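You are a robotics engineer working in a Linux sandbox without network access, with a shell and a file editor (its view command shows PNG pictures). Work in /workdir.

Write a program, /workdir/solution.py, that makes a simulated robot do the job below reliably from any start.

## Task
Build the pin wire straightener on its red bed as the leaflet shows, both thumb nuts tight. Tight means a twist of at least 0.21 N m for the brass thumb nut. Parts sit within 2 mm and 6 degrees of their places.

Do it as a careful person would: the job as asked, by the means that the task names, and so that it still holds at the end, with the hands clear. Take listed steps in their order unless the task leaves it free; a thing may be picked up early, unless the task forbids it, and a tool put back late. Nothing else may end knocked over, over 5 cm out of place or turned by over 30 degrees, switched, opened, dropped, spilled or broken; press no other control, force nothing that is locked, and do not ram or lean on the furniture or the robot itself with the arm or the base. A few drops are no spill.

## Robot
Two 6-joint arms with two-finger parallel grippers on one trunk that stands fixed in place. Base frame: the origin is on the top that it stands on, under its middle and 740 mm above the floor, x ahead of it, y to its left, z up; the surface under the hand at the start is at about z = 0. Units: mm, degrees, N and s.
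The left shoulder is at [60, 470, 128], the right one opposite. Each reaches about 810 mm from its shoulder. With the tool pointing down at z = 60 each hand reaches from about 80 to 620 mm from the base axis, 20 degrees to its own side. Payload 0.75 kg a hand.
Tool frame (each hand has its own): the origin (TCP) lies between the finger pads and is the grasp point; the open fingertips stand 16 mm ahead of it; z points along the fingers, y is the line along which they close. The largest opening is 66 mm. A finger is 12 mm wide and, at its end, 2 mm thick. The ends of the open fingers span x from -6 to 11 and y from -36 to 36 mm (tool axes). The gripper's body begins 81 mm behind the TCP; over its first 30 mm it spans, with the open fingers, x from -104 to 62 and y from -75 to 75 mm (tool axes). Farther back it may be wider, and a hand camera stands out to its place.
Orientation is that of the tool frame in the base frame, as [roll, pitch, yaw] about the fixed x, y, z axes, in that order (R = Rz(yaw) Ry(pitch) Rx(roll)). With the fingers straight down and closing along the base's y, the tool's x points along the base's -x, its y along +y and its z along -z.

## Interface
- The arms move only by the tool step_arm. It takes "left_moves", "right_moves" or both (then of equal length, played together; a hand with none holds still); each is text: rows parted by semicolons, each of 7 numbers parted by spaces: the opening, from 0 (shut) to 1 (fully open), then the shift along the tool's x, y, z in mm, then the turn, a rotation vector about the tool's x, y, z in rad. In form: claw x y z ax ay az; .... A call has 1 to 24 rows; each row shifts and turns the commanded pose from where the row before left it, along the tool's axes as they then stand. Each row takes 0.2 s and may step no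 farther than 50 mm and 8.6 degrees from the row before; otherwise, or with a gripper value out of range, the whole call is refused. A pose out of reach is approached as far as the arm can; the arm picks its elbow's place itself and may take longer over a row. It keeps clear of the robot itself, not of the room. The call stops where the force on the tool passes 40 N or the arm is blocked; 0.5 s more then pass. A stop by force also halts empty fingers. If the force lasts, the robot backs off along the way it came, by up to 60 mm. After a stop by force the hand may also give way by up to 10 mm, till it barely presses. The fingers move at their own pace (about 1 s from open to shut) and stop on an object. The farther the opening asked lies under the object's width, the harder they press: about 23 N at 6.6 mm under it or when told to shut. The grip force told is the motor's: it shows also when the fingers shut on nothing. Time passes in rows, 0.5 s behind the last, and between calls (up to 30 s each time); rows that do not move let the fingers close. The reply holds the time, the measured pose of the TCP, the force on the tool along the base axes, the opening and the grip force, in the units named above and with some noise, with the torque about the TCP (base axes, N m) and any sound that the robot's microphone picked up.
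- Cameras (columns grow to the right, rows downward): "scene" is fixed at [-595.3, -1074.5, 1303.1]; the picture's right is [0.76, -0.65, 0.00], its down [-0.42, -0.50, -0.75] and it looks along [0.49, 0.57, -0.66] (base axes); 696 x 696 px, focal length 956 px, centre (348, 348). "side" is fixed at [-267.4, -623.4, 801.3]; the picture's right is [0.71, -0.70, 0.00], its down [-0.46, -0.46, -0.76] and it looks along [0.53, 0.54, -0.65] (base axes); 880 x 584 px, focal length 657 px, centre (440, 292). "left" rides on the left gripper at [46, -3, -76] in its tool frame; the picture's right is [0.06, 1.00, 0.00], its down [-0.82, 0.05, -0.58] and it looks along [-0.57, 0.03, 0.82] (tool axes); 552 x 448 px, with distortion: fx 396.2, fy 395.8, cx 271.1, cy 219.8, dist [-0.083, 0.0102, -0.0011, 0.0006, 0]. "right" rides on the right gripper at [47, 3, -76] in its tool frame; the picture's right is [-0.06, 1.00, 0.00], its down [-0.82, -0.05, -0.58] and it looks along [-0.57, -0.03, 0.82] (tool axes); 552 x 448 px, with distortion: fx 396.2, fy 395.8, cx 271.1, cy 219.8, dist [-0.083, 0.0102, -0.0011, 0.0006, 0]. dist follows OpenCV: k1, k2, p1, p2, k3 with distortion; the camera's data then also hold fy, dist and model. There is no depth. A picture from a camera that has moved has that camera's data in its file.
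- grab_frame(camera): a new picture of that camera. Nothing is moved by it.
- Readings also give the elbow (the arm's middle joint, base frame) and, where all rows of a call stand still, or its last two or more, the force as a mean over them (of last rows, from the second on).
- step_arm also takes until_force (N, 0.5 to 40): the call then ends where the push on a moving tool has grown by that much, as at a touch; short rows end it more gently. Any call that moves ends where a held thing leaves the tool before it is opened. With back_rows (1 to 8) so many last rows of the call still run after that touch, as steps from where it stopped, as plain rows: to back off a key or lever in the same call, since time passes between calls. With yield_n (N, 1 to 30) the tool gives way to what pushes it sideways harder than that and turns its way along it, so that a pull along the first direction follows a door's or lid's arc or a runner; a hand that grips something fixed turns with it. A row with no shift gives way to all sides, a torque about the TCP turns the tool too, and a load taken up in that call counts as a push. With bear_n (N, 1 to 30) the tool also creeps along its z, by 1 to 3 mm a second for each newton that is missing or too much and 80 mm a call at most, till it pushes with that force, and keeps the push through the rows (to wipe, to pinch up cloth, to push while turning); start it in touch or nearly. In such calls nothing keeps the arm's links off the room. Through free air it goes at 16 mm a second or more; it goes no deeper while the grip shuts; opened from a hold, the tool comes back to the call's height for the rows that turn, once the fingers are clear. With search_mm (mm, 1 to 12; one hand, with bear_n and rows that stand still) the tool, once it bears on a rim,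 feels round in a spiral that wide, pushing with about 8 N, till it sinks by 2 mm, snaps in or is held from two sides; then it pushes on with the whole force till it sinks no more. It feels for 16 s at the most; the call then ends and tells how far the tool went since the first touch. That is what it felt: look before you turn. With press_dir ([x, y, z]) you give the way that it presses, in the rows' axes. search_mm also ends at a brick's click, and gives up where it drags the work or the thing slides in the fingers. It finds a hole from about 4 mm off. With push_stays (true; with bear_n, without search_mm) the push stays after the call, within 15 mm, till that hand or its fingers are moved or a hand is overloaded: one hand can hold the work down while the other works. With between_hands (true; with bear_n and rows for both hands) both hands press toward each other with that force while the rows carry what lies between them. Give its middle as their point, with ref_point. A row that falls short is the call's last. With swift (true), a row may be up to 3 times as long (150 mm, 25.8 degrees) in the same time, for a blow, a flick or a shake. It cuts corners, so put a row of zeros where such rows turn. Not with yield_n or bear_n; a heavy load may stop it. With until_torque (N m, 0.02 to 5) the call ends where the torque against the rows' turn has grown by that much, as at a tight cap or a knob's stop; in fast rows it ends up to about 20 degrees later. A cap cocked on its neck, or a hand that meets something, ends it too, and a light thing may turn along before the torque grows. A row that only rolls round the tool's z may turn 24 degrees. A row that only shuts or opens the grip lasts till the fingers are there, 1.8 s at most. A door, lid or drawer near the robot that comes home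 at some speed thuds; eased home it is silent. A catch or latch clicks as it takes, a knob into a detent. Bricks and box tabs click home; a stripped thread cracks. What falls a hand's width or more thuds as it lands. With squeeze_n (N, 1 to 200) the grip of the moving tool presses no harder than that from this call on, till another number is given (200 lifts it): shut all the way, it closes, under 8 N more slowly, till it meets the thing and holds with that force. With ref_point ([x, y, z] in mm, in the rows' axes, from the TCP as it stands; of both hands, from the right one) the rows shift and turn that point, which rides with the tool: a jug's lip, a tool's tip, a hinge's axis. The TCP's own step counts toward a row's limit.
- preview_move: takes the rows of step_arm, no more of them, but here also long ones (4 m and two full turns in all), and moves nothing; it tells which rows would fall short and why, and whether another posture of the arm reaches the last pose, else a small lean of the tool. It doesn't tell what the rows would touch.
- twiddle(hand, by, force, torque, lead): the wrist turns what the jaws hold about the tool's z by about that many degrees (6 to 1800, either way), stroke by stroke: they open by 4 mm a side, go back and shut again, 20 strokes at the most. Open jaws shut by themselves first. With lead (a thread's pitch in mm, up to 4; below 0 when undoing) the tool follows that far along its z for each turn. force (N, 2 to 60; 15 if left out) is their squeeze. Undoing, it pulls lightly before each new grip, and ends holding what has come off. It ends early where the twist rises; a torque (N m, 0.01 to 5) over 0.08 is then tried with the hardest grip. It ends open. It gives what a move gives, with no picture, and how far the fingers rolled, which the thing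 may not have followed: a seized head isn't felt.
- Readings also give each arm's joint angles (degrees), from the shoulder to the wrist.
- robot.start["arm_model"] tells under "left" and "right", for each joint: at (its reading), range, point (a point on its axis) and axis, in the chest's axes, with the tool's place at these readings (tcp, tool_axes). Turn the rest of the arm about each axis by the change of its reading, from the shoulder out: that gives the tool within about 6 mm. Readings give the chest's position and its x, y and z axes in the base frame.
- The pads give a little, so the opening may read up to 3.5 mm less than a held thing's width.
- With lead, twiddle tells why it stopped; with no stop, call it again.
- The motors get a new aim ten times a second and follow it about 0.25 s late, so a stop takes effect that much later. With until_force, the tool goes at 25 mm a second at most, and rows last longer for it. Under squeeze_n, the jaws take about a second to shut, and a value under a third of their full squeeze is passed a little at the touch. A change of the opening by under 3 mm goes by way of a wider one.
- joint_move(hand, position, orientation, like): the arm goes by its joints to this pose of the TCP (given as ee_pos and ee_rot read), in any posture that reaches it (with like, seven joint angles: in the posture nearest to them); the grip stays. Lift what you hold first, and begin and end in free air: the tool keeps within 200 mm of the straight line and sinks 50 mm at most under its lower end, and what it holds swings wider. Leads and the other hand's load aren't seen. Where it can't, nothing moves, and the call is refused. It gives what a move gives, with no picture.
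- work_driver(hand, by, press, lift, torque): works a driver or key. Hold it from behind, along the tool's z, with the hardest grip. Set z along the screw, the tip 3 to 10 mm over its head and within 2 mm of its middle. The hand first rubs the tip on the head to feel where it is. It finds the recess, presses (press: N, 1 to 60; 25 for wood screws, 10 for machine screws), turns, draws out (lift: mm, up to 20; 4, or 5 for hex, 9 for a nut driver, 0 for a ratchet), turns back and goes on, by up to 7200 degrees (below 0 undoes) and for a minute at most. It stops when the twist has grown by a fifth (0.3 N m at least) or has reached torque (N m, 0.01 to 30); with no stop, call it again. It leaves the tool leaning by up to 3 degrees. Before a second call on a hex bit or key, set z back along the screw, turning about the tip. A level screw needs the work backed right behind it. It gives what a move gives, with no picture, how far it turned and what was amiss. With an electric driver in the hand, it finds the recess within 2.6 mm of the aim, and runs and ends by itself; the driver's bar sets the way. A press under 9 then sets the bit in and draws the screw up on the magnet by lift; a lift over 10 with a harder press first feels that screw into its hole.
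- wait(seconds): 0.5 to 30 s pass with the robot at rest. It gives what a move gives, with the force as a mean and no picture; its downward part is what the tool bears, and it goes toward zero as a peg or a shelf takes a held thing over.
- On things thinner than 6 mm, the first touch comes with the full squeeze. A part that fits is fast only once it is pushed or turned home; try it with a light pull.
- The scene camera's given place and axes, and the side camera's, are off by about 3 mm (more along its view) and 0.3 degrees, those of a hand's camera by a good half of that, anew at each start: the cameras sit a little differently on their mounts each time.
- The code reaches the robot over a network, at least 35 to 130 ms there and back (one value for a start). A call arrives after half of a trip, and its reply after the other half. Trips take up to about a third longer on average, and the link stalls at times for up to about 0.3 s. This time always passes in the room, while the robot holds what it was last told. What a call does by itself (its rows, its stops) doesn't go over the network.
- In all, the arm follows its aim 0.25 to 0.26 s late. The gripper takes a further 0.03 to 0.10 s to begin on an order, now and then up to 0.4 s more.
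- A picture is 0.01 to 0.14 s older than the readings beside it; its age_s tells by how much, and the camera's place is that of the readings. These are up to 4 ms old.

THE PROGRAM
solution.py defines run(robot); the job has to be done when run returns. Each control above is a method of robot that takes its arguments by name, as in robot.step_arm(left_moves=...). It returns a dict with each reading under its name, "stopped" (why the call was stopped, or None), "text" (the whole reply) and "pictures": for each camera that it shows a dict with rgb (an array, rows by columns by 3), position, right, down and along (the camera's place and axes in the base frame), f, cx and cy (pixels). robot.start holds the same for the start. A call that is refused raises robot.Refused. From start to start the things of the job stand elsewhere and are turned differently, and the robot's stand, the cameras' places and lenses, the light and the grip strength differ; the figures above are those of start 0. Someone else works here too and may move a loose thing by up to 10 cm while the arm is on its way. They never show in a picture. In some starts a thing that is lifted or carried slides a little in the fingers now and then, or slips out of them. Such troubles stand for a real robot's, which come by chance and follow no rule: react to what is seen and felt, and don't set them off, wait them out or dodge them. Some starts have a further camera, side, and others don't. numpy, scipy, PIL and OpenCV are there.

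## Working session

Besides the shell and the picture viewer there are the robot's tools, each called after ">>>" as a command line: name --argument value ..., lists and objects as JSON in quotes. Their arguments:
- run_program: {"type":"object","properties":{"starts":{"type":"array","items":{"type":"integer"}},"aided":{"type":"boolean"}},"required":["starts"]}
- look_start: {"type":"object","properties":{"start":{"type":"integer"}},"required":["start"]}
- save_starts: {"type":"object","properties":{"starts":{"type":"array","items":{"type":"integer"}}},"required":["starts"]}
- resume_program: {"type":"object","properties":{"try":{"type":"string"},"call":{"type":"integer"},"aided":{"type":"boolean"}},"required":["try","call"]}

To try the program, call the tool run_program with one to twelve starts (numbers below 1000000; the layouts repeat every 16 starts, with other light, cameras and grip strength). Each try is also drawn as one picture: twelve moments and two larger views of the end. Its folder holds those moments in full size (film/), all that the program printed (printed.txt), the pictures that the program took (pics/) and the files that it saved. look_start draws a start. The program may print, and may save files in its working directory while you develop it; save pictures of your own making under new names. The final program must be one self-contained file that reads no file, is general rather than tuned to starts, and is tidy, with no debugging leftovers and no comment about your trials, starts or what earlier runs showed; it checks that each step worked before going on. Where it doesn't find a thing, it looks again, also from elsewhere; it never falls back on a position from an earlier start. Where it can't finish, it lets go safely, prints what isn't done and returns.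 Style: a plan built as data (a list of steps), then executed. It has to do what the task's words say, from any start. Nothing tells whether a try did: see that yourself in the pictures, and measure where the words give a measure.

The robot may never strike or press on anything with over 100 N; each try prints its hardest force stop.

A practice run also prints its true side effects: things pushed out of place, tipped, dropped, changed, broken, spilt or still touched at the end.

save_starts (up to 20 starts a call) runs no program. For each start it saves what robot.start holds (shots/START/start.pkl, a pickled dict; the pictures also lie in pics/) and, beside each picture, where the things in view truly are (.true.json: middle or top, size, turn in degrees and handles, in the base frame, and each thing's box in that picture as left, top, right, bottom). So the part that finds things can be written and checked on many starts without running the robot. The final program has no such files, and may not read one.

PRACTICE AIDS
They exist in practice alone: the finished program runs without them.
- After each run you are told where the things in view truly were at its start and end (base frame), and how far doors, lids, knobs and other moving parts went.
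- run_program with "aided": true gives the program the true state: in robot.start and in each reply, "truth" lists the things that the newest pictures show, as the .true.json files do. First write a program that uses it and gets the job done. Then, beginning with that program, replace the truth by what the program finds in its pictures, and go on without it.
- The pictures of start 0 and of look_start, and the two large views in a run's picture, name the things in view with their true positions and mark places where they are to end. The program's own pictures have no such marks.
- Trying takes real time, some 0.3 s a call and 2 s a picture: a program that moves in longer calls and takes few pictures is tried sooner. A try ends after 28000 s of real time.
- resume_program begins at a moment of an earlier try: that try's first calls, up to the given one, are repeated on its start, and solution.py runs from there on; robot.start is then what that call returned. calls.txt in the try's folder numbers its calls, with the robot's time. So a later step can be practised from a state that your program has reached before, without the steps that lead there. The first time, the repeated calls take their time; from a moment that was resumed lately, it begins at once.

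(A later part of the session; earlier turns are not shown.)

```bash
cd /workdir && cat src/35_find.py src/37_calib.py
```

```text
# ---------------------------------------------------------------------------------------
# Finding the parts
# ---------------------------------------------------------------------------------------

class TopView:
    """The level z around a place as seen from straight above, searched for circles."""

    def __init__(self, view, z, middle=None, reach=330, step=1.25):
        self.step = step
        middle = view.on_level(view.centre - [0, 50], z)[0] if middle is None else middle
        span = np.arange(-reach, reach + self.step, self.step)
        self.grid = at_height(np.stack(np.meshgrid(middle[0] + span, middle[1] + span), axis=-1), z)
        index = np.indices(self.grid.shape[:2], np.float32) / 8
        coarse = view.project(self.grid[::8, ::8]).astype(np.float32)
        colours, seen = view.sample(cv2.remap(coarse, index[1], index[0], cv2.INTER_LINEAR, borderValue=(-9, -9)))
        seen &= (self.grid - view.pose[:3, 3]) @ view.pose[:3, 2] > 20
        tones = np.log(cv2.GaussianBlur(colours, (0, 0), 0.7) + 12)
        self.paleness = tones.min(axis=-1)
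        gx, gy = (cv2.Sobel(tones, -1, *order) / 8 for order in ((1, 0), (0, 1)))
        # Each pixel's edge direction as a doubled angle (cosine, sine), faded where the edge is weak.
        field = np.stack([(gx * gx - gy * gy).sum(axis=-1), (2 * gx * gy).sum(axis=-1)])
        self.field = field * cv2.erode(seen.astype(np.uint8), np.ones((5, 5))) / (np.hypot(*field) + 0.03 ** 2)

    def roundness(self, radius):
        """For each pixel, how well the edges around it form a circle of this radius."""
        radius /= self.step
        span = np.arange(-int(radius + 3), int(radius + 3) + 1)
        spokes = span + 1j * span[:, None]
        weights = np.exp(-0.5 * ((np.abs(spokes) - radius) / 0.6) ** 2)
        kernel = weights * np.exp(2j * np.angle(spokes)) / weights.sum()
        return cv2.filter2D(self.field[0], -1, kernel.real) + cv2.filter2D(self.field[1], -1, kernel.imag)

    def pale_disc(self, radius):
        """For each pixel, how much paler most of a disc is than most of what lies around it."""
        def around(distance):
            offsets = np.rint(circle(distance / self.step, count=12)[0, :, :2]).astype(int)
            return np.sort([np.roll(self.paleness, offset, (0, 1)) for offset in offsets], axis=0)

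        return around(radius - 1.3)[2] - around(radius + 2.3)[8]

    def peaks(self, score, threshold, most):
        """Places of the highest local maxima of a score."""
        found = (score > threshold) & (score == cv2.dilate(score, np.ones((7, 7))))
        return self.grid[found][np.argsort(-score[found])[:most]]


def circles(middles, radii, count=32):
    """An outline of several level circles."""
    radii = np.broadcast_to(radii, len(middles))
    return np.concatenate([circle(radius, count=count) + middle for middle, radius in zip(middles, radii)], axis=1)


def segments(starts, ends, count):
    """An outline along some straight lines."""
    shares = np.linspace(0.04, 0.96, count) + np.array([[0], [1e-3]])
    return np.concatenate([a + shares[..., None] * np.subtract(b, a) for a, b in zip(starts, ends)], axis=1)


def face_outline(kind):
    """The edges of a part's top face, in its own frame."""
    if kind is PLATE:
        return circles(at_height(PLATE_HOLES, 0), PLATE_BORES)
    return circles(np.zeros((2, 3)), [kind.face, kind.bore or kind.face], 56)


def axle_outline(view, middle, margin=0.0):
    """The sides and ends that a view shows of an axle, in the frame of its middle."""
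    x, y, z = apply(inverse(middle), view.pose[:3, 3])
    radius, half = AXLE.width / 2 + margin, AXLE.height / 2 + margin
    sides = np.array([(0, radius, half - 2), (0, -radius, half - 2)])
    ends = np.array([(-np.sign(z * end - half ** 2) * AXLE.face, 1.5, end) for end in (half, -half)])
    outline = np.concatenate([segments(sides, sides * [1, 1, -1], 24), segments(ends, ends * [1, -1, 1], 8)], axis=1)
    return apply(turn("z", np.degrees(np.arctan2(y, x))), outline)


def colour_around(view, pose, radius):
    """The median colour on a circle as a share of the table's, or None if little of it is in view."""
    colours, seen = view.colours(apply(pose, circle(radius)[0]))
    return (np.median(colours[seen], axis=0) + 1) / view.tint if seen.sum() > 12 else None


def is_brass(colour):
    return colour is not None and colour[2] < 0.8 * colour[1] and colour[1] > 0.72 * colour[0]


def is_grey(colour):
    return colour is not None and colour[2] > colour[1] > 1.06 * colour[0]


def has_colour_of(kind, view, face):
    """Whether a face has its kind's colour.  The plate's has to hide the red bed."""
    if kind is PLATE:
        colours, seen = view.colours(apply(face, at_height(np.mgrid[-22:23:4, -105:106:5].reshape(2, -1).T, 0)))
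        return np.sum(is_red(colours) & seen) < 0.08 * seen.sum()
    colour = colour_around(view, face, (kind.face + kind.bore) / 2)
    return is_brass(colour) if kind.brass else is_grey(colour)


def find_rings(view, rings, middle=None, reach=330):
    """Rings that lie on the table: the kind, the middle of the face and the quality of each."""
    top, found = TopView(view, 13, middle, reach), []
    for ring in rings:
        outline = face_outline(ring)
        for peak in top.peaks(np.minimum(top.roundness(ring.face), top.roundness(ring.bore) + 0.1), 0.55, 10):
            guess = view.on_level(view.project(peak), ring.height)[0]
            reaches = np.array([2, 1.5]) * max(1, 250 / norm(guess - view.pose[:3, 3]))
            place, quality = fit_outline([view], lambda xyz: outline + xyz, guess, [4, 4, 4], reaches)
            if quality > 0.7 and has_colour_of(ring, view, shift(place)):
                found.append((ring, view.on_level(view.project(place), ring.height)[0], quality))
    return found


def fit_face(view, kind, pose, reach=3.0):
    """The pose of a ring's or the plate's top face near a guess, and the share of its edges that were found.

    A ring is kept on its level: its chamfers make its size too unsure to tell its distance.
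    """
    scale = view.focal[0] / norm(pose[:3, 3] - view.pose[:3, 3])
    reaches = np.maximum(np.array([reach, reach / 2, 0.8, 0.6]) * scale, 2)
    if kind is PLATE:
        def moved(v):
            return pose @ nudge(v[:3], v[3:6])

        values, support = fit_outline([view], lambda v: apply(moved(v), circles(at_height(PLATE_HOLES, 0), PLATE_BORES + v[6])),
                                      np.zeros(7), np.array([2, 2, 1, 0.5, 0.1, 1, 0.2]), reaches)
        return moved(values), support
    values, support = fit_outline([view], lambda v: apply(pose, circles(at_height([v[:2]] * 2, 0), v[2:], 56)),
                                  [0, 0, kind.face, kind.bore], np.array([2, 2, 0.05, 0.05]), reaches)
    return pose @ shift([*values[:2], 0]), support


def find_face(view, kind, guess, reach):
    """Like fit_face, for a ring that may be as far as `reach` from the guess, or a plate that may have tipped."""
    if kind is PLATE:
        fits = [fit_face(view, PLATE, guess @ turn("x", pitch), 6 if pitch == 0 else 4) for pitch in (0, -3, 3, -6, 6, -9, 9, -12, 12)]
    else:
        top = TopView(view, guess[2, 3], guess[:3, 3], reach + kind.face + 5, 0.8)
        peaks = top.peaks(top.roundness(kind.face) + top.roundness(kind.bore), 0.4, 3)
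        offsets = [np.zeros(3)] + [peak - guess[:3, 3] for peak in peaks if 1.5 < norm(peak - guess[:3, 3]) < reach]
        fits = [fit_face(view, kind, shift(offset) @ guess) for offset in offsets]
    return max(fits, key=lambda fit: fit[1])


def fit_tumbled(views, kind, guess):
    """Fit a ring's face or an axle's middle, at any height and tilt, that the first view shows about like a guess.

    Gives that pose and the share of its edges that were found.
    """
    def outline(view, margin):
        if kind is AXLE:
            return axle_outline(view, guess, margin)
        return circles(np.zeros((2, 3)), [kind.face + margin, kind.bore + margin], 20 if margin else 56)

    pixel, tilts = views[0].project(guess[:3, 3]), np.arange(-42, 43, 7)
    places = np.vstack([views[0].on_level(pixel, z) for z in np.arange(min(kind.height, kind.width / 2) - 4, 88, 2.5)])
    attitudes = (guess @ turn("x", tilts)[:, None] @ turn("y", tilts)).reshape(-1, 4, 4)
    poses, contrast = (shift(places - guess[:3, 3])[:, None] @ attitudes).reshape(-1, 4, 4), 0
    for view in views:
        tones = np.log(view.image + np.float32(12))
        (inner, seen), (outer, _) = (view.sample(view.project(apply(poses, outline(view, m)[0])), tones) for m in (-0.9, 0.9))
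        contrast = contrast + (np.minimum(norm(inner - outer), 0.35) * seen).sum(axis=1)
    outlines = np.array([outline(view, 0) for view in views])
    return max((refit(views, outlines, pose, [3, 3, 5, 8, 8]) for pose in poses[np.argsort(-contrast)[:4]]), key=lambda fit: fit[1])


def refit(views, outlines, pose, spread, reaches=(3, 2, 2)):
    """Shift and tilt a round part's pose until its outlines fit; gives it and the share of the edges that were found."""
    def moved(v):
        return pose @ nudge(v[:3], [*v[3:], 0])

    values, support = fit_outline(views, lambda v: apply(moved(v), outlines), np.zeros(5), np.array(spread), reaches)
    return moved(values), support


def lay_axle(middle):
    """The pose, x upward, of a fallen axle with this middle.  Close above the table or the bed it can only lie level."""
    x, y, z = middle[:3, 2]
    height, tilt = middle[2, 3], np.degrees(np.arcsin(z))
    for level in (AXLE.width / 2, BED_TOP + AXLE.width / 2):
        if abs(height - level) < 4 and abs(tilt) < 10:
            height, tilt = level, 0
    attitude = turn("z", np.degrees(np.arctan2(-y, -x))) @ turn("y", tilt - 90)
    return shift(at_height(middle[:3, 3], height)) @ attitude @ shift(UP * AXLE.height / 2)


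def find_bores(view, ring):
    """Guesses, on some level, at the face of a ring however it lies: whatever could be its bore."""
    top = TopView(view, 30)
    return [shift(peak) for peak in top.peaks(top.roundness(ring.bore), 0.45, 40) if has_colour_of(ring, view, shift(peak))]


def find_bars(view):
    """Guesses at the middle of an axle that lies on its side: the pale bars of about its size."""
    top, bars = TopView(view, AXLE.width / 2), []
    ridges = cv2.morphologyEx(top.paleness, cv2.MORPH_TOPHAT, cv2.getStructuringElement(cv2.MORPH_ELLIPSE, (15, 15)))
    for threshold in (0.2, 0.35, 0.6):
        mask = cv2.morphologyEx((ridges > threshold).astype(np.uint8), cv2.MORPH_OPEN, np.ones((2, 2)))
        for contour in cv2.findContours(mask, cv2.RETR_LIST, cv2.CHAIN_APPROX_SIMPLE)[0]:
            middle, sides, yaw = cv2.minAreaRect(top.grid[contour[:, 0, 1], contour[:, 0, 0], :2].astype(np.float32))
            bar = shift([*middle, AXLE.width / 2]) @ turn("z", yaw + 90 * (sides[1] > sides[0])) @ turn("y", -90)
            if (38 < max(sides) < 68 and 4 < min(sides) < 16 and is_grey(colour_around(view, shift(bar[:3, 3]), 2))
                    and all(norm((bar - other)[:3, 3]) > 3 for other in bars)):
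                bars.append(bar)
    return bars


def match_pattern(spots, pattern, tolerance):
    """The pose (x, y, yaw) that lays most points of a pattern on spots, and how many it lays there."""
    spots, pattern = spots[:, :2] @ [1, 1j], pattern @ [1, 1j]
    best, most = None, 0
    for i, j in itertools.combinations(range(len(pattern)), 2):
        spins = (spots[None] - spots[:, None]) / (pattern[j] - pattern[i])
        for a, b in np.argwhere(np.abs(np.abs(spins) - 1) * abs(pattern[j] - pattern[i]) < tolerance):
            spin = spins[a, b] / abs(spins[a, b])
            origin = (spots[a] + spots[b] - spin * (pattern[i] + pattern[j])) / 2
            gaps = np.abs(origin + spin * pattern - spots[:, None]).min(axis=0)
            score = np.sum((gaps < tolerance) * (1 - 0.1 * gaps / tolerance))
            if score > most:
                best, most = np.array([origin.real, origin.imag, np.degrees(np.angle(spin))]), score
    return best, int(np.ceil(most))


def find_axle_tops(view, z):
    """Places of what looks like the top of an axle at the height z."""
    top = TopView(view, z)
    return [spot for spot in top.peaks(top.roundness(4.5) * (top.pale_disc(AXLE.face) > 0.12), 0.5, 30)
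            if is_grey(colour_around(view, shift(spot), 2))]


def find_axle_top(view, place, reach):
    """The middle of an axle's top face within reach of a place, on its level, or None."""
    top = TopView(view, place[2], place, reach + 10, 0.6)
    peaks = [peak for peak in top.peaks(top.pale_disc(AXLE.face), 0.12, 20)
             if norm(peak - place) < reach and is_grey(colour_around(view, shift(peak), 2))]
    if not peaks:
        return None
    # The rim's highlight is cut off at the face's own shade, so that it doesn't pull the middle aside.
    top = TopView(view, place[2], peaks[0], 10, 0.2)
    spokes = norm(top.grid - peaks[0])
    shade = np.median(top.paleness[spokes < 2])
    kernel = (np.clip((AXLE.face - spokes) / 0.4, -1, 1) * (spokes < AXLE.face * 2 ** 0.5))[20:-20, 20:-20]
    score = cv2.filter2D(np.clip(top.paleness - shade, -0.5, -0.05), -1, kernel - (kernel != 0) * kernel[kernel != 0].mean())
    return top.grid[spokes < 3][score[spokes < 3].argmax()]


def find_axle_foot(view, foot, hole):
    """The middle of a held axle's foot, on the level of a guess, from its edge against the dark hole; or None."""
    towards = turn("z", np.degrees(np.arctan2(*(view.pose[:3, 3] - foot)[1::-1])))
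    places = foot + np.arange(-12, 12, 0.1)[:, None] * towards[:3, 0]
    edges = places[:, None] + apply(towards @ turn("z", np.arange(-30, 31, 10)), [4.9, 0, 1.5])
    shade = np.log(view.colours(edges)[0].sum(axis=-1) + 30).mean(axis=1)
    against_hole = norm(view.on_level(view.project(edges[:, 3]), hole[2]) - hole) < HOLE_RADIUS - 1.2
    contrast = (np.roll(shade, 4) - np.roll(shade, -4)) * against_hole
    best = contrast[5:-5].argmax() + 5
    LOG("  foot", contrast[best], (places[best] - foot) @ towards[:3, 0], against_hole.sum())
    return places[best] if contrast[best] > 0.5 and against_hole[[best - 2, best + 2]].all() else None


def find_plate_holes(view, z):
    """Places of what looks like a hole of the bridge plate, if its face is at the height z."""
    top = TopView(view, z)
    return [spot for spot in top.peaks(top.roundness(5.2), 0.5, 20) if is_grey(colour_around(view, shift(spot), 8))]


def find_leaflet(views):
    """The pose of the middle of the leaflet's foot edge: the large pale sheet that leans back."""
    slope = np.hypot(LEAFLET_SETBACK, LEAFLET_HEIGHT)
    shades = [np.log(cv2.morphologyEx(view.image.min(axis=2), cv2.MORPH_CLOSE, np.ones((7, 7))) + np.float32(20))
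              for view in views]

    def border(margin):
        across, up = LEAFLET_WIDTH / 2 + margin, np.array([-margin, slope + margin]) / slope
        corners = [(u * LEAFLET_SETBACK, a, u * LEAFLET_HEIGHT) for u, a in zip(up[[0, 0, 1, 1]], [-across, across, across, -across])]
        return segments(np.array(corners), np.roll(corners, -1, 0), 7)[0]

    best = np.array([450.0, 0, 0])
    for step, counts in ((20, (11, 22, 5)), (7, (4, 4, 4)), (2, (4, 4, 4))):
        axes = [value + step * scale * np.arange(-n, n + 1) for value, scale, n in zip(best, (1, 1, 0.3), counts)]
        poses = np.stack(np.meshgrid(*axes), axis=-1).reshape(-1, 3)
        frames, contrast = shift(at_height(poses, 0)) @ turn("z", poses[:, 2]), 0
        for view, shade in zip(views, shades):
            if view.arm is None or step < 20:
                inside, outside = (view.project(apply(frames, border(m))) for m in (-step - 1, step + 1))
                (pale, seen), (dark, also_seen) = view.sample(inside, shade), view.sample(outside, shade)
                contrast = contrast + (np.clip(pale - dark, 0, 1) * seen * also_seen).sum(axis=1)
        best = poses[contrast.argmax()]
    return flat_pose(*best)


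# ---------------------------------------------------------------------------------------
# Finding the bed, and calibrating the arms on it
# ---------------------------------------------------------------------------------------

def bed_candidates(views):
    """Poses of red patches that could be the bed, the likeliest first."""
    found = []
    for view in views:
        count, labels = cv2.connectedComponents((is_red(view.image) & (view.clear > 0)).astype(np.uint8))
        for label in np.flatnonzero(np.bincount(labels.ravel())[1:] > 300) + 1:
            outline = max(cv2.findContours((labels == label).astype(np.uint8), cv2.RETR_EXTERNAL,
                                           cv2.CHAIN_APPROX_NONE)[0], key=len)
            points = view.on_level(outline, BED_TOP - 4)[:, :2].astype(np.float32)
            middle, sides, _ = cv2.minAreaRect(points)
            misfit = abs(max(sides) - 290) + 2 * abs(min(sides) - 110)
            if 60 < middle[0] < 600 and abs(middle[1]) < 600:
                found.append((misfit, middle))
    return [flat_pose(*middle, 0) for _, middle in sorted(found)]


def find_holes(view, bed, trusted):
    """The pixels of the bed's five holes in the order of HOLES (NaN where hidden), or None.

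    Unless the bed's pose is `trusted`, all five have to be in view.
    """
    top, spots = TopView(view, BED_TOP, bed[:3, 3], 180), []
    for peak in top.peaks(top.roundness(HOLE_RADIUS), 0.5, 15):
        (x, y, radius), support = fit_outline([view], lambda v: circle(v[2], BED_TOP) + [v[0], v[1], 0],
                                              [*peak[:2], HOLE_RADIUS], [3, 3, 1], (3, 2))
        paint, seen = view.colours(circle(8.5)[0] + peak)
        if support > 0.8 and abs(radius - HOLE_RADIUS) < 1.1 and np.mean(is_red(paint) & seen) > 0.8:
            spots.append((x, y, BED_TOP))
    spots = np.reshape(spots, (-1, 3))
    fitted, count = match_pattern(spots, HOLES, 8.0)
    if count < (3 if trusted else 5):
        return None
    gaps = norm(apply(flat_pose(*fitted) if count == 5 else bed, at_height(HOLES, BED_TOP)) - spots[:, None])
    pixels = np.where(gaps.min(axis=0)[:, None] < 8, view.project(spots[gaps.argmin(axis=0)]), np.nan)
    return pixels if np.isfinite(pixels).sum() >= 6 else None


def calibrate(arms, sightings, bed):
    """Fit the arms' errors and the bed's pose to (view, hole pixels) pairs; gives that pose and the misfit."""
    size = len(ERROR_SPREAD)

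    def misses(values):
        holes = apply(flat_pose(*values[:3]), at_height(HOLES, BED_TOP))
        result = []
        for arm, scaled in zip(arms, values[3:].reshape(-1, size)):
            own = [(view, pixels) for view, pixels in sightings if view.arm is arm]
            if own:
                errors = scaled * ERROR_SPREAD
                cameras = arm.pose_at(np.array([view.q for view, _ in own]), errors) @ arm.camera_in_tool(errors)
                seen = own[0][0].pixels(apply(inverse(cameras), holes))
                result.append(np.nan_to_num(seen - [pixels for _, pixels in own]).ravel() / 0.25)
        return np.concatenate(result + [values[3:]])

    values = np.concatenate([bed[:2, 3], [yaw_of(bed)]] + [arm.errors / ERROR_SPREAD for arm in arms])
    values = least_squares(misses, values, max_nfev=8).x
    fit = least_squares(misses, values, loss="soft_l1", f_scale=2, max_nfev=15)
    for arm, scaled in zip(arms, fit.x[3:].reshape(-1, size)):
        arm.errors = scaled * ERROR_SPREAD
    return flat_pose(*fit.x[:3]), 0.25 * np.median(np.abs(fit.fun[:10 * len(sightings)]))
```

```bash
cd /workdir && cat src/40_bench.py
```

```text
# ---------------------------------------------------------------------------------------
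# What stands on the table, and how far a hand keeps from it
# ---------------------------------------------------------------------------------------

class Solid:
    """A box with rounded upright edges, given by the pose of the middle of its top."""

    def __init__(self, top, size, rounding=0.0):
        self.to_local = inverse(top @ shift([0, 0, -size[2] / 2]))
        self.half, self.rounding = np.array(size) / 2 - [rounding, rounding, 0], rounding
        self.top = top[2, 3] if top[2, 2] > 0.999 else np.inf

    def distance(self, points):
        def beyond(a, b):
            return np.hypot(np.maximum(a, 0), np.maximum(b, 0)) + np.minimum(np.maximum(a, b), 0)

        x, y, z = np.moveaxis(np.abs(apply(self.to_local, points)) - self.half, -1, 0)
        return beyond(beyond(x, y) - self.rounding, z)


def block(frame, x, y, top, width, length, rounding=0.0):
    """A solid that stands on the table."""
    return Solid(frame @ shift([x, y, top]), [width, length, top + 50], rounding)


def pillar(frame, x, y, top, radius):
    return block(frame, x, y, top, 2 * radius, 2 * radius, radius)


def slope(frame, foot, head, thickness, width):
    """A solid that leans from its foot (x, z) to its head (x, z)."""
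    run, rise = np.subtract(head, foot)
    top = frame @ shift([head[0], 0, head[1]]) @ turn("y", np.degrees(np.arctan2(run, rise)))
    return Solid(top, [thickness, width, np.hypot(run, rise)])


def box_points(low, high, counts):
    return np.array(list(itertools.product(*map(np.linspace, low, high, counts))))


HAND_BODY = np.vstack([box_points((-32, -75, -111), (32, 75, -81), (3, 7, 2)),
                       box_points((-110, -25, -140), (-45, 25, -81), (3, 3, 2)),
                       box_points((-25, -40, -225), (25, 40, -140), (2, 3, 3)),
                       box_points((33, -15, -95), (62, 15, -63), (2, 2, 2))])


def hand_points(opening, held=None):
    """Points on the hand and on what it holds, in the tool's frame."""
    fingers = finger_points(opening, [0, 5, 10, 16, 23, 32, 45, 62, 80], (-5.0, 10.5))
    points = [fingers.reshape(-1, 3), HAND_BODY]
    if held is not None:
        half = np.array([held.kind.width, held.kind.length, 0]) / 2
        points.append(apply(held.pose, box_points(-half - UP * held.kind.height, half, (2, 7, 2))))
    return np.vstack(points)


class Bench:
    """The places of the bed, the leaflet, the rack, the plate's stand and the parts."""

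    def __init__(self, shoulders):
        self.shoulders = shoulders
        self.bed = self.leaflet = self.rack = self.stand = None
        self.parts = []

    def loose(self, kind):
        return [part for part in self.parts if part.kind is kind and not part.built]

    def built(self, kind):
        return [part for part in self.parts if part.kind is kind and part.built]

    def in_work_area(self, points, margin=0.0):
        x, y = np.moveaxis(np.asarray(points)[..., :2] - self.bed[:2, 3], -1, 0)
        return (x < WORK_DEPTH - margin) & (y < WORK_LEFT - margin) & (y > WORK_RIGHT + margin)

    def on_fixture(self, place):
        """Whether a place lies on the bed, the rack or the plate's stand, or under the leaflet."""
        areas = [(self.bed, 47, 139), (self.rack, 20, 106), (self.stand, 27, 88),
                 (self.leaflet @ shift([300, 0, 0]), 300, LEAFLET_WIDTH / 2)]
        return any(frame is not None and np.all(np.abs(apply(inverse(frame), place)[:2]) < half) for frame, *half in areas)

    def solids(self, without=None):
        base, bed = np.eye(4), self.bed
        solids = [pillar(base, 0, 0, 58, 51), pillar(base, 0, 0, 95, 40), slope(base, (0, 60), (-160, 600), 44, 60),
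                  slope(self.leaflet, (0, 0), (LEAFLET_SETBACK, LEAFLET_HEIGHT), 16, LEAFLET_WIDTH + 16),
                  slope(self.leaflet, (LEAFLET_DEPTH, 0), (LEAFLET_SETBACK - 20, LEAFLET_HEIGHT - 40), 30, LEAFLET_WIDTH + 16)]
        for x, y, _ in self.shoulders:
            solids += [pillar(base, x, y, 90, 68), Solid(shift([x, y, 200]), [196, 196, 110], 98)]
        if bed is not None:
            area = shift(bed[:3, 3])
            solids += [block(area, WORK_DEPTH + 100, 0, 900, 200, 3000), block(area, 0, WORK_LEFT + 100, 900, 3000, 200),
                       block(area, 0, WORK_RIGHT - 200, 105, 400, 400),
                       block(bed, 0, 0, 11, 94, 278), block(bed, 0, 0, BED_TOP, 80, 228)]
            for x, y in STUDS:
                solids += [block(bed, x, y, POST_TOP, 28, 20), pillar(bed, x, y, STUD_TOP, 4)]
        if self.rack is not None:
            solids.append(block(self.rack, 0, 0, RACK_TOP, 40, 212))
        if self.stand is not None:
            solids.append(block(self.stand, 0, 0, 8, 58, 178))
        for part in self.parts:
            if part is not without:
                kind = part.kind
                solids.append(Solid(part.pose, [kind.width, kind.length, kind.height], kind.width / 2 * (kind.face > 0)))
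        return solids


def clearance(arm, q, points, solids, cap):
    """For each row of joint angles, how far the arm and the points on its hand keep from the solids, up to `cap`."""
    elbow, wrist, _ = (frame[:, :3, 3] for frame in arm.frames(q))
    tools = arm.pose_at(q)
    places = np.concatenate([apply(tools, points), np.linspace(elbow, wrist, 5, axis=1)], axis=1).astype(np.float32)
    radii = np.append(np.zeros(len(points)), [62, 50, 45, 45, 45])
    middles = places.mean(axis=1)
    spans = (norm(places - middles[:, None]) + radii).max(axis=1)
    nearest = np.full(len(q), float(cap))
    for solid in solids:
        rows = solid.distance(middles) - spans < nearest
        columns = (places[..., 2].min(axis=0) - radii < solid.top + cap)
        if rows.any() and columns.any():
            gaps = solid.distance(places[rows][:, columns]) - radii[columns]
            nearest[rows] = np.minimum(nearest[rows], gaps.min(axis=1))
    return nearest


# ---------------------------------------------------------------------------------------
# Choosing how to hold a part
# ---------------------------------------------------------------------------------------

LOOK_BACK, LIFT, HOVER = 55.0, 45.0, 22.0
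PICK_GAP = 12.0  # how much wider than a part the fingers open
SLACK = 2.5  # how much larger than life the map's solids and the hand's outline may be
TIP = np.array([3.0, 0.0, FINGER_TIP])
SWING = np.linspace(-40, 50, 10)  # leans that make a quarter turn with the hand clear of the table
HEAVY_REACH = 555.0  # how far out the middle of the hand may be for the shoulder to lift the plate


def pick_opening(part):
    return part.kind.width + (8.0 if part.tumbled and part.kind in RINGS else PICK_GAP)


def release_opening(kind):
    return kind.width + (5.0 if kind is ROLLER else PICK_GAP)


def held_pose(part, lean, spin=0.0):
    """Where a part is to sit in the tool's frame: its grip on the middle of the pads."""
    grip = min(part.kind.grip, 0.6 * part.kind.height) if part.tumbled else part.kind.grip
    dip = max(np.sin(np.radians(lean)) * (corner - TIP[0]) for corner in (-2, 10))
    # Slanting fingertips that only came as far as a ring's axis would squeeze it out.
    past = 5 * np.sin(np.radians(lean)) * (part.kind in RINGS)
    return shift(TIP) @ turn("y", lean - 180) @ shift([-past, 0, grip - dip]) @ turn("z", spin)


@dataclass
class Stance:
    """How an arm stands when the part that it holds is at a pose."""
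    arm: Arm
    held: np.ndarray  # the part in the tool's frame
    spin: float  # how far a round part is turned about its axis
    cost: float = 0.0

    def tool(self, pose):
        return pose @ turn("z", self.spin) @ inverse(self.held)


def best_stance(arm, held, part, solids, rise, shunned=()):
    """The cheapest stance in which to leave a part at its pose coming from `rise` above, or with no rise to take it.

    Tool poses like the `shunned` ones cost more.
    """
    spins = np.zeros(1) if part.kind is PLATE else np.arange(0, 360, 7.5)
    tools = Stance(arm, held, spins).tool(part.pose)
    ways = [shift(UP * share * (rise or LIFT)) @ tools for share in (0, 0.5, 1)]
    if not rise:
        ways += [tools @ shift(-UP * LOOK_BACK * share) for share in (0.5, 1)]
    q = arm.joints_for(np.stack(ways, axis=1))
    room = np.minimum(q - JOINT_LOW, JOINT_HIGH - q).min(axis=1)
    costs = np.where(room.min(axis=1) > 0, 0.0, np.inf)
    if part.kind is PLATE:
        reach = norm((apply(tools, -UP * arm.links[2] / 2) - arm.shoulder)[:, :2])
        costs += np.where(reach < HEAVY_REACH, 0.1 * np.maximum(reach - 500, 0), np.inf)
    rows = np.flatnonzero(np.isfinite(costs))
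    if len(rows):
        level = max(apply(tools[rows[0]], TIP)[2], part.place[2] - part.kind.height + 0.5)
        points = hand_points(release_opening(part.kind) if rise else pick_opening(part))
        gap = clearance(arm, q[rows].reshape(-1, 6), points, [solid for solid in solids if solid.top > level], 12)
        body = apply(tools[rows], HAND_BODY)[..., 2].min(axis=1)
        gap = np.minimum(gap.reshape(len(rows), -1).min(axis=1), np.where(body > 0, body, -np.inf))
        if part.tumbled and not rise:
            lowest = apply(tools[rows], points)[..., 2].min(axis=1)
            gap = np.minimum(gap, 2 + np.minimum(lowest, clearance(arm, q[rows, 0], points, solids, 12)))
        costs[rows] += np.where(gap > -SLACK, 60 / (np.maximum(gap, 0) + 1) - 20 * np.minimum(gap, 0), np.inf)
        costs[rows] += 0.25 * np.maximum(25 - room[rows], 0).sum(axis=1) + 0.015 * np.abs(q[rows, 0, 5])
        # A nearly straight elbow makes fine moves shaky.
        costs[rows] += (0.012 if rise else 0.003) * np.maximum(70 - q[rows, 0, 2], 0) ** 2
        for other in shunned:
            costs[rows] += 25 * np.exp(-(angle_of(inverse(other) @ tools[rows]) / 30) ** 2)
    return Stance(arm, held, spins[costs.argmin()], costs.min())


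def leans_for(part, goal):
    """The angles between the fingers and a part's axis that are worth trying, the smallest first."""
    if part.kind is PLATE:
        # Leaning more, the fingers hold the plate by their corners alone and it tips.
        return 0, 5, -5, 10, -10, 15, 20
    if part.kind is AXLE and part.tumbled:
        # Taken at a slant, a fallen axle is stood up by a quarter turn.
        return (-40, -45, -50, 55) if goal[2, 2] > 0.9 else (-70, 70, -90, 90)
    return sorted(range(-45, 41, 5), key=abs)


def plan_transfer(arms, bench, part, goal, rise, shunned=()):
    """The cheapest pair of stances in which one arm takes a part and leaves it at a goal, and its cost."""
    solids, best, least = bench.solids(without=part), None, np.inf
    for lean in leans_for(part, goal):
        if least < 11 + 0.2 * abs(lean):
            break
        for arm, spin in itertools.product(arms, (90, -90) if part.kind is PLATE else (0,)):
            held = held_pose(part, lean, spin)
            take = best_stance(arm, held, part, solids, 0, shunned)
            cost = take.cost + 0.2 * abs(lean)
            if cost + 4 < least:
                leave = best_stance(arm, held, Part(part.kind, goal), solids, rise)
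                if cost + leave.cost < least:
                    best, least = (take, leave), cost + leave.cost
    return best, least


def free_spots(bench, kind, near, lying=False):
    """Poses in which a part could stand or lie on the table with room for a hand, the nearest to a place first."""
    places = at_height(np.mgrid[120:560:20, -600:600:20].reshape(2, -1).T, kind.width / 2 if lying else kind.height)
    places = places[bench.in_work_area(places, 100)]
    places = places[np.argsort(norm(places - near))]
    yaws = [0, 90, 180, 270] if lying else [0, -30, 30] if kind is PLATE else [0]
    spots = (shift(places)[:, None] @ turn("z", yaws) @ turn("y", -90 * lying)).reshape(-1, 4, 4)
    spine = np.linspace([0, -0.5, 0], [0, 0.5, 0], 7) * (kind.length - kind.width) + UP * (4 - kind.height)
    spine = np.vstack([spine, np.zeros(3)])
    solids = bench.solids() + [pillar(np.eye(4), x, y, 90, 145) for x, y, _ in bench.shoulders]
    room = np.min([solid.distance(apply(spots, spine)) for solid in solids], axis=(0, 2)) - kind.width / 2
    chosen = []
    for spot in spots[room > 30]:
        if all(norm((spot - other)[:3, 3]) > 50 or angle_of(inverse(other) @ spot) > 1 for other in chosen):
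            chosen.append(spot)
    return chosen


def plan_turn(arms, bench, part, shunned):
    """The stance in which to take an upturned nut, and a place and a heading with room to swing the hand over it."""
    solids, points = bench.solids(without=part), hand_points(release_opening(NUT))
    held = held_pose(part, SWING[0])
    stances = sorted((best_stance(arm, held, part, solids, 0, shunned) for arm in arms), key=lambda stance: stance.cost)
    for stance, spot in itertools.product(stances, free_spots(bench, NUT, part.place)[:30]):
        place, arm = at_height(spot[:3, 3], NUT.width / 2), stance.arm
        for yaw in arm.heading_to(place) + np.array([0, 30, -30, 60, -60, 90, -90]):
            poses = np.vstack([tool_pose(place + UP * rise, yaw, SWING, TIP) for rise in (0, LIFT)])
            if (stance.cost < 90 and arm.reaches(poses, 8).all()
                    and clearance(arm, arm.joints_for(poses), points, solids, 15).min() >= 15):
                return stance, place, yaw
    raise Trouble("there is no room to turn the thumb nut over")
```

```bash
cd /workdir && cat src/50_survey.py; cat dev/harness.py dev/t_all.py dev/rep.py
```

```text
# ---------------------------------------------------------------------------------------
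# Getting about, and looking around
# ---------------------------------------------------------------------------------------

# Views of the bed for calibration: yaw off the arm's heading, lean, and the camera's distance.
BED_VIEWS = [(0, 5, 290), (40, -5, 250), (-25, -5, 270), (60, 10, 210), (30, 25, 260), (0, 20, 210),
             (-35, 25, 270), (-50, 5, 230), (-20, 10, 190), (15, -8, 195), (25, 5, 340)]
BEST_RAY = np.array([-np.sin(np.radians(25)), 0, np.cos(np.radians(25))])
TRAVEL_GAP = 25.0


class Scout:
    """Moves the arms between places without touching anything, and keeps the bench's map."""

    def __init__(self, robot):
        self.robot = robot
        self.arms = [Arm(robot, hand) for hand in ("left", "right")]
        self.bench = Bench([arm.shoulder for arm in self.arms])
        self.fixed_cameras = [name for name in ("scene", "side") if name in robot.start["pictures"]]
        self.views, self.sightings, self.spots = [], [], {}

    # Getting about

    def gaps(self, arm, q):
        """How far an arm, with what it holds, keeps from everything at each row of joint angles."""
        points = hand_points(arm.opening, arm.held)
        return np.minimum(clearance(arm, q, points, self.bench.solids(), TRAVEL_GAP),
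                          apply(arm.pose_at(q), points)[..., 2].min(axis=1))

    def travel(self, arm, pose):
        """Bring an arm to a pose by the first route that keeps clear, with the other arm out of the way."""
        for other in self.arms:
            if other is not arm and self.in_the_way(other):
                self.swing(other, self.parking(other))
        self.swing(arm, pose)

    def side_ways(self, arm, pose):
        """Ways that bring a load to a pose over the bed from the bed's side rather than across the work."""
        bed = self.bench.bed
        start, end = (apply(inverse(bed), tool[:3, 3]) for tool in (arm.pose, pose))
        lane = np.array([85.0, 165.0])
        if np.all(np.abs(start[:2]) < lane * 0.6) or np.any(np.abs(end[:2]) > lane):
            return []
        ways = []
        for side in (1, -1) if start[0] > 0 else (-1, 1):
            stops = [np.clip(start[1], -lane[1], lane[1])] * int(side * start[0] < lane[0]) + [end[1]]
            poses = shift(apply(bed, [(side * lane[0], y, end[2]) for y in stops]) - pose[:3, 3]) @ pose
            if side * start[0] > -40 and arm.reaches(poses).all():
                ways.append(list(arm.joints_for(poses)))
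        return ways

    def swing(self, arm, pose):
        def raised(q, height):
            tool = arm.pose_at(q)
            return arm.joints_for(shift(UP * max(height - tool[2, 3], 0)) @ tool)

        def tucked(q):
            tool = tool_pose(at_height(arm.shoulder + apply(turn("z", q[0]), [290, 0, 0]), 230), q[0] - q[5])
            return arm.joints_for(tool)

        start, goal = arm.q, arm.joints_for(pose)
        if not np.isfinite(goal).all():
            raise Trouble("a pose is out of reach")
        heavy = arm.held is not None and arm.held.kind is PLATE
        ways = self.side_ways(arm, pose) if arm.held and not heavy else []
        routes = ways + [[raised(start, pose[2, 3])] + way for way in ways]
        routes += [[]] + [[raised(start, height), raised(goal, height)] for height in (130, 180)]
        routes += [[raised(start, 150), tucked(start), tucked(goal), raised(goal, 150)]]
        best, widest = None, -np.inf
        for route in routes:
            corners = [q for q in [start, *route, goal] if np.isfinite(q).all()]
            path = np.vstack([np.linspace(a, b, 2 + int(np.abs(b - a).max() / 2)) for a, b in zip(corners, corners[1:])])
            gaps = self.gaps(arm, path)
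            # Near its ends a route may keep as close as they are.
            places = arm.pose_at(path)[:, :3, 3]
            needed = np.minimum.reduce([gaps[end] + 0.15 * norm(places - places[end]) for end in (0, -1)])
            spare = (gaps - np.minimum(needed, TRAVEL_GAP)).min()
            if arm.held:
                # A load is carried no higher than it has to be.
                spare -= 0.15 * max(places[:, 2].max() - max(places[0, 2], places[-1, 2], 130), 0)
            if spare > widest:
                best, widest, narrowest = path, spare, gaps[1:].min() - min(gaps[0], 0)
            if spare > -2:
                break
        LOG("  swing", arm.hand, pose[:3, 3], len(route), round(widest, 1), round(narrowest, 1))
        if narrowest < -1:
            raise Trouble("there is no clear way")
        stopped = arm.follow(best, 22 if heavy else 40)["stopped"]
        if stopped:
            raise Trouble(f"the arm was {stopped}")

    @staticmethod
    def parking(arm):
        return tool_pose(at_height(arm.shoulder + [240, -30 * arm.side, 0], 260), 0)

    def in_the_way(self, arm):
        return norm(arm.pose[:3, 3] - self.parking(arm)[:3, 3]) > 40

    def park(self):
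        for arm in sorted(self.arms, key=lambda arm: -arm.pose[2, 3]):
            if self.in_the_way(arm):
                self.swing(arm, self.parking(arm))

    # Looking around

    def glance(self, arm, pose):
        """The view from a pose, or None if the arm doesn't get there."""
        arm.opening = FULL_OPENING
        try:
            self.travel(arm, pose)
        except Trouble as trouble:
            LOG("NO GLANCE", trouble)
            return None
        return arm.look()

    def look_at(self, arm, target, turned, lean, distance):
        """A view of a target from a clear pose near the wished one (`turned` is off the arm's heading), or None."""
        options = itertools.product((0, -15, 15, -30, 30), (0, 6, 12, 20, 28), (0, 25, 50, 90, 140))
        options = np.array(sorted(options, key=lambda option: np.abs(option) @ [1, 1.5, 0.5]))
        poses = tool_pose(target, arm.heading_to(target) + turned + options[:, 0], lean + options[:, 1],
                          arm.mount[:3, 3] + BEST_RAY * (distance + options[:, 2:]))
        arm.opening = FULL_OPENING
        for pose in poses[arm.reaches(poses, 6)]:
            if self.gaps(arm, arm.joints_for(pose)[None])[0] >= TRAVEL_GAP:
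                return self.glance(arm, pose)
        return None

    def note_overview(self):
        """Rough places of the leaflet and the bed from the fixed cameras."""
        self.views = [View(self.robot.grab_frame(camera=name)["pictures"][name]) for name in self.fixed_cameras]
        self.bench.leaflet = find_leaflet(self.views)
        self.bench.bed = next(iter(bed_candidates(self.views)), None)

    def red_patches(self):
        """Where the bed may be, as the fixed cameras show and then as the hands' cameras do."""
        yield from bed_candidates(self.views)[:2]
        for heading, arm in itertools.product((-60, -20), self.arms):
            place = arm.shoulder + apply(turn("z", heading * arm.side), [260, 0, 200])
            view = self.glance(arm, tool_pose(place, heading * arm.side, 20))
            yield from bed_candidates([view])[:1] if view else []

    def find_bed(self):
        """Move the arms out of the fixed cameras' view, and try the red patches until one has the bed's holes."""
        self.note_overview()
        self.park()
        self.note_overview()
        for self.bench.bed in self.red_patches():
            self.sightings = []
            if all(map(self.calibrate_arm, sorted(self.arms, key=lambda arm: norm(arm.shoulder - self.bench.bed[:3, 3])))):
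                for view in self.views:
                    view.update()
                self.bench.leaflet = find_leaflet(self.views)
                return
        raise Trouble("the red bed is not to be seen")

    def calibrate_arm(self, arm):
        """Look at the bare bed's holes from many sides; gives whether they showed often enough."""
        count = 0
        for turned, lean, distance in BED_VIEWS:
            view = self.look_at(arm, at_height(self.bench.bed[:3, 3], BED_TOP), turned * arm.side, lean, distance)
            if view is None:
                continue
            arm.learn_bias(view)
            self.views.append(view)
            pixels = find_holes(view, self.bench.bed, trusted=count >= 3)
            LOG(" bedview", arm.hand, turned, lean, distance, None if pixels is None else np.isfinite(pixels).sum() // 2)
            if pixels is not None:
                self.sightings.append((view, pixels))
                count += 1
                if count <= 4:
                    self.bench.bed, _ = calibrate(self.arms, self.sightings, self.bench.bed)
        if count < 4:
            return False
        self.bench.bed, misfit = calibrate(self.arms, self.sightings, self.bench.bed)
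        arm.tint = table_tint([view for view in self.views if view.arm is arm], self.bench.bed)
        LOG("calib", arm.hand, count, misfit, self.bench.bed[:2, 3], yaw_of(self.bench.bed), arm.errors)
        return misfit < 1

    def note_rings(self, view, middle=None, reach=330):
        """Enter the loose rings that a view shows into the map."""
        # An upturned nut looks much like a spacer, and no nut is handled before the spacers are built.
        small = UPTURNED_NUT if len(self.bench.built(SPACER)) == SPACER.count else SPACER
        for kind, place, quality in find_rings(view, (ROLLER, NUT, small), middle, reach):
            if not self.bench.in_work_area(place, -50) or self.bench.on_fixture(place):
                continue
            quality *= min(1.0, (300 / norm(place - view.pose[:3, 3])) ** 0.5)
            overlapping = [part for part in self.bench.parts if part.kind in RINGS and not part.built
                           and norm(part.place[:2] - place[:2]) < 0.42 * (part.kind.width + kind.width)]
            part = min(overlapping, key=lambda part: norm(part.place - place), default=None)
            if part is None:
                self.bench.parts.append(Part(kind, shift(place), quality))
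            elif not part.tumbled and (quality >= part.quality - 0.05 or (part.kind is kind and view.arm and middle is not None)):
                part.kind, part.pose, part.quality = kind, shift(place), quality

    def note_tumbled(self, view, kind):
        """Enter a fallen axle, or a ring that lies tilted or on top of something, once further views have borne it out."""
        def is_new(pose):
            pixel = view.project(pose[:3, 3])
            known = [apply(part.pose, -UP * depth) for part in self.bench.parts if part.kind.name == kind.name]
            return self.bench.in_work_area(pose[:3, 3]) and all(norm(view.on_level(pixel, p[2])[0] - p) > 9 for p in known)

        depth = AXLE.height / 2 if kind is AXLE else 0
        for guess in filter(is_new, find_bars(view) if kind is AXLE else find_bores(view, kind)):
            pose, support = fit_tumbled([view], kind, guess)
            LOG("  tumbled?", pose[:3, 3], pose[:3, 2], support)
            if support > 0.65 and is_new(pose):
                views = [view, *filter(None, (self.look_at(view.arm, pose[:3, 3], turned, 0, 180) for turned in (45, -45)))]
                pose, support = fit_tumbled(views, kind, guess)
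                LOG("  tumbled!", pose[:3, 3], pose[:3, 2], support, len(views))
                keep_view("tumbled_" + kind.name, views[-1], part=pose)
                if len(views) > 1 and support > 0.6 and is_new(pose):
                    self.bench.parts.append(Part(kind, lay_axle(pose) if kind is AXLE else pose))
                    return

    def note_pattern(self, view, find, z, pattern, needed):
        """Add a view's spots on a level to those that its arm has seen; gives the pattern's pose once enough of it is among them.

        Where the new spots make up a good part of the pattern, the arm has a look at all of it.
        """
        spots = self.spots.setdefault((view.arm.hand, z), [])
        _, before = match_pattern(np.reshape(spots, (-1, 3)), pattern, 3.5)
        for spot in find(view, z):
            if self.bench.in_work_area(spot):
                spots[:] = [other for other in spots[-60:] if norm(other - spot) > 4] + [spot]
        pose, count = match_pattern(np.reshape(spots, (-1, 3)), pattern, 3.5)
        if count >= needed:
            return flat_pose(*pose)
        if count > max(before, needed - 3):
            LOG("  partial", z, pose, count)
            whole = self.look_at(view.arm, at_height(pose, z), 0, 0, 290)
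            return whole and self.note_pattern(whole, find, z, pattern, needed)
        return None

    def note_axles(self, view):
        bench, top = self.bench, RACK_FLOOR + AXLE.height
        if bench.rack is None:
            bench.rack = self.note_pattern(view, find_axle_tops, top, RACK_SLOTS, 5)
            if bench.rack is not None:
                bench.parts += [Part(AXLE, shift(place)) for place in apply(bench.rack, at_height(RACK_SLOTS, top))]
            return
        slots = [place for place in apply(bench.rack, at_height(RACK_SLOTS, top)) if find_axle_top(view, place, 5) is not None]
        strays = [place for place in find_axle_tops(view, AXLE.height) if bench.in_work_area(place) and not bench.on_fixture(place)]
        for place in slots + strays:
            if self.missing([AXLE]) and all(norm((part.place - place)[:2]) > 25 for part in bench.parts):
                closer = self.look_at(view.arm, place, 0, 10, 170)
                if closer and find_axle_top(closer, place, 5) is not None:
                    bench.parts.append(Part(AXLE, shift(place)))

    def note_plate(self, view):
        for floor in (STAND_TOP, 0):
            pose = self.note_pattern(view, find_plate_holes, floor + PLATE.height, PLATE_HOLES, 6)
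            if pose is not None:
                if floor and self.bench.stand is None:
                    self.bench.stand = pose
                self.bench.parts.append(Part(PLATE, pose @ shift(UP * (floor + PLATE.height))))
                return

    def note_resting_plate(self, views):
        """Enter the plate if it rests above its place, on the studs or the axles."""
        fits = [(view, *find_face(view, PLATE, self.bench.bed @ shift(UP * z), 0)) for view in views for z in (59, 64, 69, 74)]
        view, pose, support = max(fits, key=lambda fit: fit[2])
        LOG("  resting", apply(inverse(self.bench.bed), pose[:3, 3]), pose[:3, 2], support)
        if support > 0.5 and has_colour_of(PLATE, view, pose):
            self.bench.parts.append(Part(PLATE, pose))

    def note_view(self, view):
        """Enter what a view shows into the map."""
        if view.arm is None:
            view.tint = table_tint([view], self.bench.bed)
            self.note_rings(view, self.bench.bed[:3, 3], 520)
            return
        self.note_rings(view)
        if self.missing([AXLE]):
            self.note_axles(view)
        if self.missing([PLATE]):
            self.note_plate(view)

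    def missing(self, kinds):
        return [kind for kind in kinds if sum(part.kind.name == kind.name for part in self.bench.parts) < kind.count]

    def search(self, kinds, earlier=(), trail=(), most=30):
        """Take the views that show most of what is least seen so far, until all parts of these kinds are found.

        The surroundings of the places on a `trail` come first.
        """
        grid = at_height(np.mgrid[20:700:35, -900:900:35].reshape(2, -1).T, max(kind.height for kind in kinds))
        grid = grid[self.bench.in_work_area(grid, 60)]
        grid = grid[np.min([solid.distance(grid) for solid in self.bench.solids()[:-len(self.bench.parts) or None]], axis=0) > -10]
        options = []
        for arm in self.arms:
            headings, radii, turns, leans = np.mgrid[-105:46:15, 210:520:75, -135:136:45, -15:16:15].reshape(4, -1)
            places = arm.shoulder + radii[:, None] * turn("z", headings * arm.side)[:, :3, 0]
            poses = tool_pose(at_height(places, 235), headings * arm.side + turns, leans)
            poses = poses[arm.reaches(poses, 5)]
            arm.opening = FULL_OPENING
            poses = poses[self.gaps(arm, arm.joints_for(poses)) >= TRAVEL_GAP]
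            lens = next(view for view in self.views if view.arm is arm)
            options += [(arm, pose, shown) for pose, shown in zip(poses, lens.shows(poses @ arm.camera_in_tool(), grid))]
        unseen = np.prod([1 - 0.7 * view.shows(view.pose[None], grid)[0] for view in earlier if view.arm] + [np.ones(len(grid))], axis=0)
        if len(trail):
            unseen *= 0.03 + np.exp(-(norm(grid[:, None, :2] - np.array(trail)[:, :2]).min(axis=1) / 110) ** 2)
        for _ in range(most):
            if not self.missing(kinds):
                return
            gains = [(shown @ unseen) * (1.0 if self.in_the_way(arm) else 0.7) for arm, _, shown in options]
            arm, pose, shown = options.pop(int(np.argmax(gains)))
            view = self.glance(arm, pose)
            if view is None:
                continue
            self.views.append(view)
            if len(trail) and self.missing([AXLE]):
                self.note_tumbled(view, AXLE)
            self.note_view(view)
            for ring in self.missing(kinds):
                if len(trail) and ring in RINGS:
                    self.note_tumbled(view, ring)
            unseen *= 1 - 0.7 * shown
            LOG(" search", arm.hand, pose[:3, 3], round(max(gains), 1), [kind.name for kind in self.missing(kinds)])

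    def survey(self):
        for view in reversed(self.views):
            self.note_view(view)
        self.search((AXLE, SPACER, ROLLER, PLATE, NUT), self.views)
        self.bench.leaflet = find_leaflet(self.views)



# ---- dev harness
import pickle,time,os,traceback
np.set_printoptions(precision=2,suppress=True,linewidth=190)
_out=None; _R=None
def LOG(*a):
    global _out
    if _out is None: _out=open('out.txt','w')
    print(f'[{_R.n} {_R.t:.0f}]' if _R else '',*[round(float(x),2) if isinstance(x,(float,np.floating)) else x for x in a],file=_out,flush=True)
class Proxy:
    def __init__(s,r,n=0): s.r=r; s.n=n; s.t=0; s.start=r.start; s.Refused=r.Refused; s.pics=0; s._tr=s.truth=None
    def __getattr__(s,k):
        f=getattr(s.r,k)
        def g(**kw):
            rep=f(**kw); s.n+=1; s.t=rep.get('time',s.t); s.truth=rep.get('truth') if rep.get('pictures') else getattr(s,'_tr',None); s._tr=s.truth
            if k not in('step_arm','grab_frame') or rep.get('stopped') or len(kw)>1: LOG('    >',k,{a:b for a,b in kw.items() if 'moves' not in a},'::',rep['text'].split('\n')[0][:300] if not rep.get('stopped') else rep['stopped'])
            for l in rep['text'].split('\n'):
                if any(w in l for w in('sound','heard','microphone','thud','click','crack')): LOG('    SOUND',l[:200],[k for k in rep if 'sound' in k or 'hear' in k])
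            return rep
        return g
def keep(name,obj):
    pickle.dump(obj,open(name+'.pkl','wb'))
def keep_view(tag,v,**extra):
    keep(f'view_{_R.n:04d}_{tag}',dict(picture=v.picture,hand=v.arm.hand,q=v.q,opening=v.opening,errors=v.arm.errors,mount=v.arm.mount,tint=v.arm.tint,shoulder=v.arm.shoulder,links=v.arm.links,truth=_R.truth,**extra))
def checkpoint(b,tag):
    rob=b.robot; b.robot=None
    for a in b.arms: a.robot=None
    views,si=b.views,b.sightings; b.views=[next(v for v in views if v.arm is a) for a in b.arms]; b.sightings=[]
    def cv(o):
        if isinstance(o,Kind): return ('K',o.name)
    class Pk(pickle.Pickler):
        def persistent_id(s,o): return ('K','up' if o is UPTURNED_NUT else o.name) if isinstance(o,Kind) else ('C',o.__name__) if isinstance(o,type) and o.__name__ in globals() and globals()[o.__name__] is o and o.__name__!='Rotation' else None
    Pk(open(f'ck_{_R.n:04d}_{tag}.pkl','wb')).dump(b); b.robot=rob; b.views,b.sightings=views,si
    for a in b.arms: a.robot=rob
def restore(path,robot=None):
    class Up(pickle.Unpickler):
        def persistent_load(s,i): return globals()[i[1].replace('Builder','Fitter')] if i[0]=='C' else UPTURNED_NUT if i[1]=='up' else next(k for k in(AXLE,PLATE)+RINGS if k.name==i[1])
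    b=Up(open(path,'rb')).load(); b.robot=robot
    for a in b.arms:
        a.robot=robot
        if not hasattr(a,'tint'): a.tint=np.array([1.22,1,.77])
    return b

_T=[]
def TRACE(a,before,aim):
    if _R: _T.append(dict(n=_R.n,t=_R.t,hand=a.hand,q0=before,aim=aim,q=a.q,lag=a.lag,F=a.reply[a.hand+'_contact_force'],M=a.reply[a.hand+'_ft_torque'],w=a.width,held=a.held and a.held.kind.name,j=a.reply[a.hand+'_joint angles']))
_run=run
def run(robot):
    global _R
    _R=robot=Proxy(robot); do=Fitter.do; sv=Fitter.survey; plan=make_plan()
    def do2(b,step):
        do(b,step); checkpoint(b,f'step{plan.index(step)}')
    def sv2(b):
        sv(b); checkpoint(b,'survey')
        for p in b.bench.parts: LOG(p.kind.name,p.place,p.quality)
    Fitter.do,Fitter.survey=do2,sv2
    import builtins
    globals()['print']=lambda *a,**k: builtins.print(*a,**k) if k else builtins.print(str(a[0])[:160])
    try: _run(robot); LOG('END')
    except Exception: print('crash'); LOG(traceback.format_exc())
    finally: keep('trace',_T)
import sys,glob,re,numpy as np
for d in sorted(glob.glob(f'/workdir/runs/{sys.argv[1]}_*'),key=lambda d:int(d.split('start')[-1])):
    L=open(d+'/out.txt').read(); tw=[]
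    for m in re.finditer(r'tighten [-\d.]+ \[([^\]]*)\]',L):
        a=np.array(m.group(1).split(),float); tw.append(round(float(np.convolve(a,np.ones(3)/3,'valid').max()),2) if len(a)>2 else round(float(a.max()),2))
    tr=[re.sub(r'the arm was stopped in row \d+ \(\w+ hand\): ','',t)[:44] for t in re.findall(r'TROUBLE (.*)',L)]
    nuts=re.findall(r'  nut ([\d.]+) ([\d.]+)',L)
    print(d.split('start')[-1],'END' if 'END' in L else 'NOEND','stalls',L.count('STALL'),'twist',tw,'last',nuts[-1] if nuts else None,'snd',re.findall(r'heard: (\w+)',L),tr)
```

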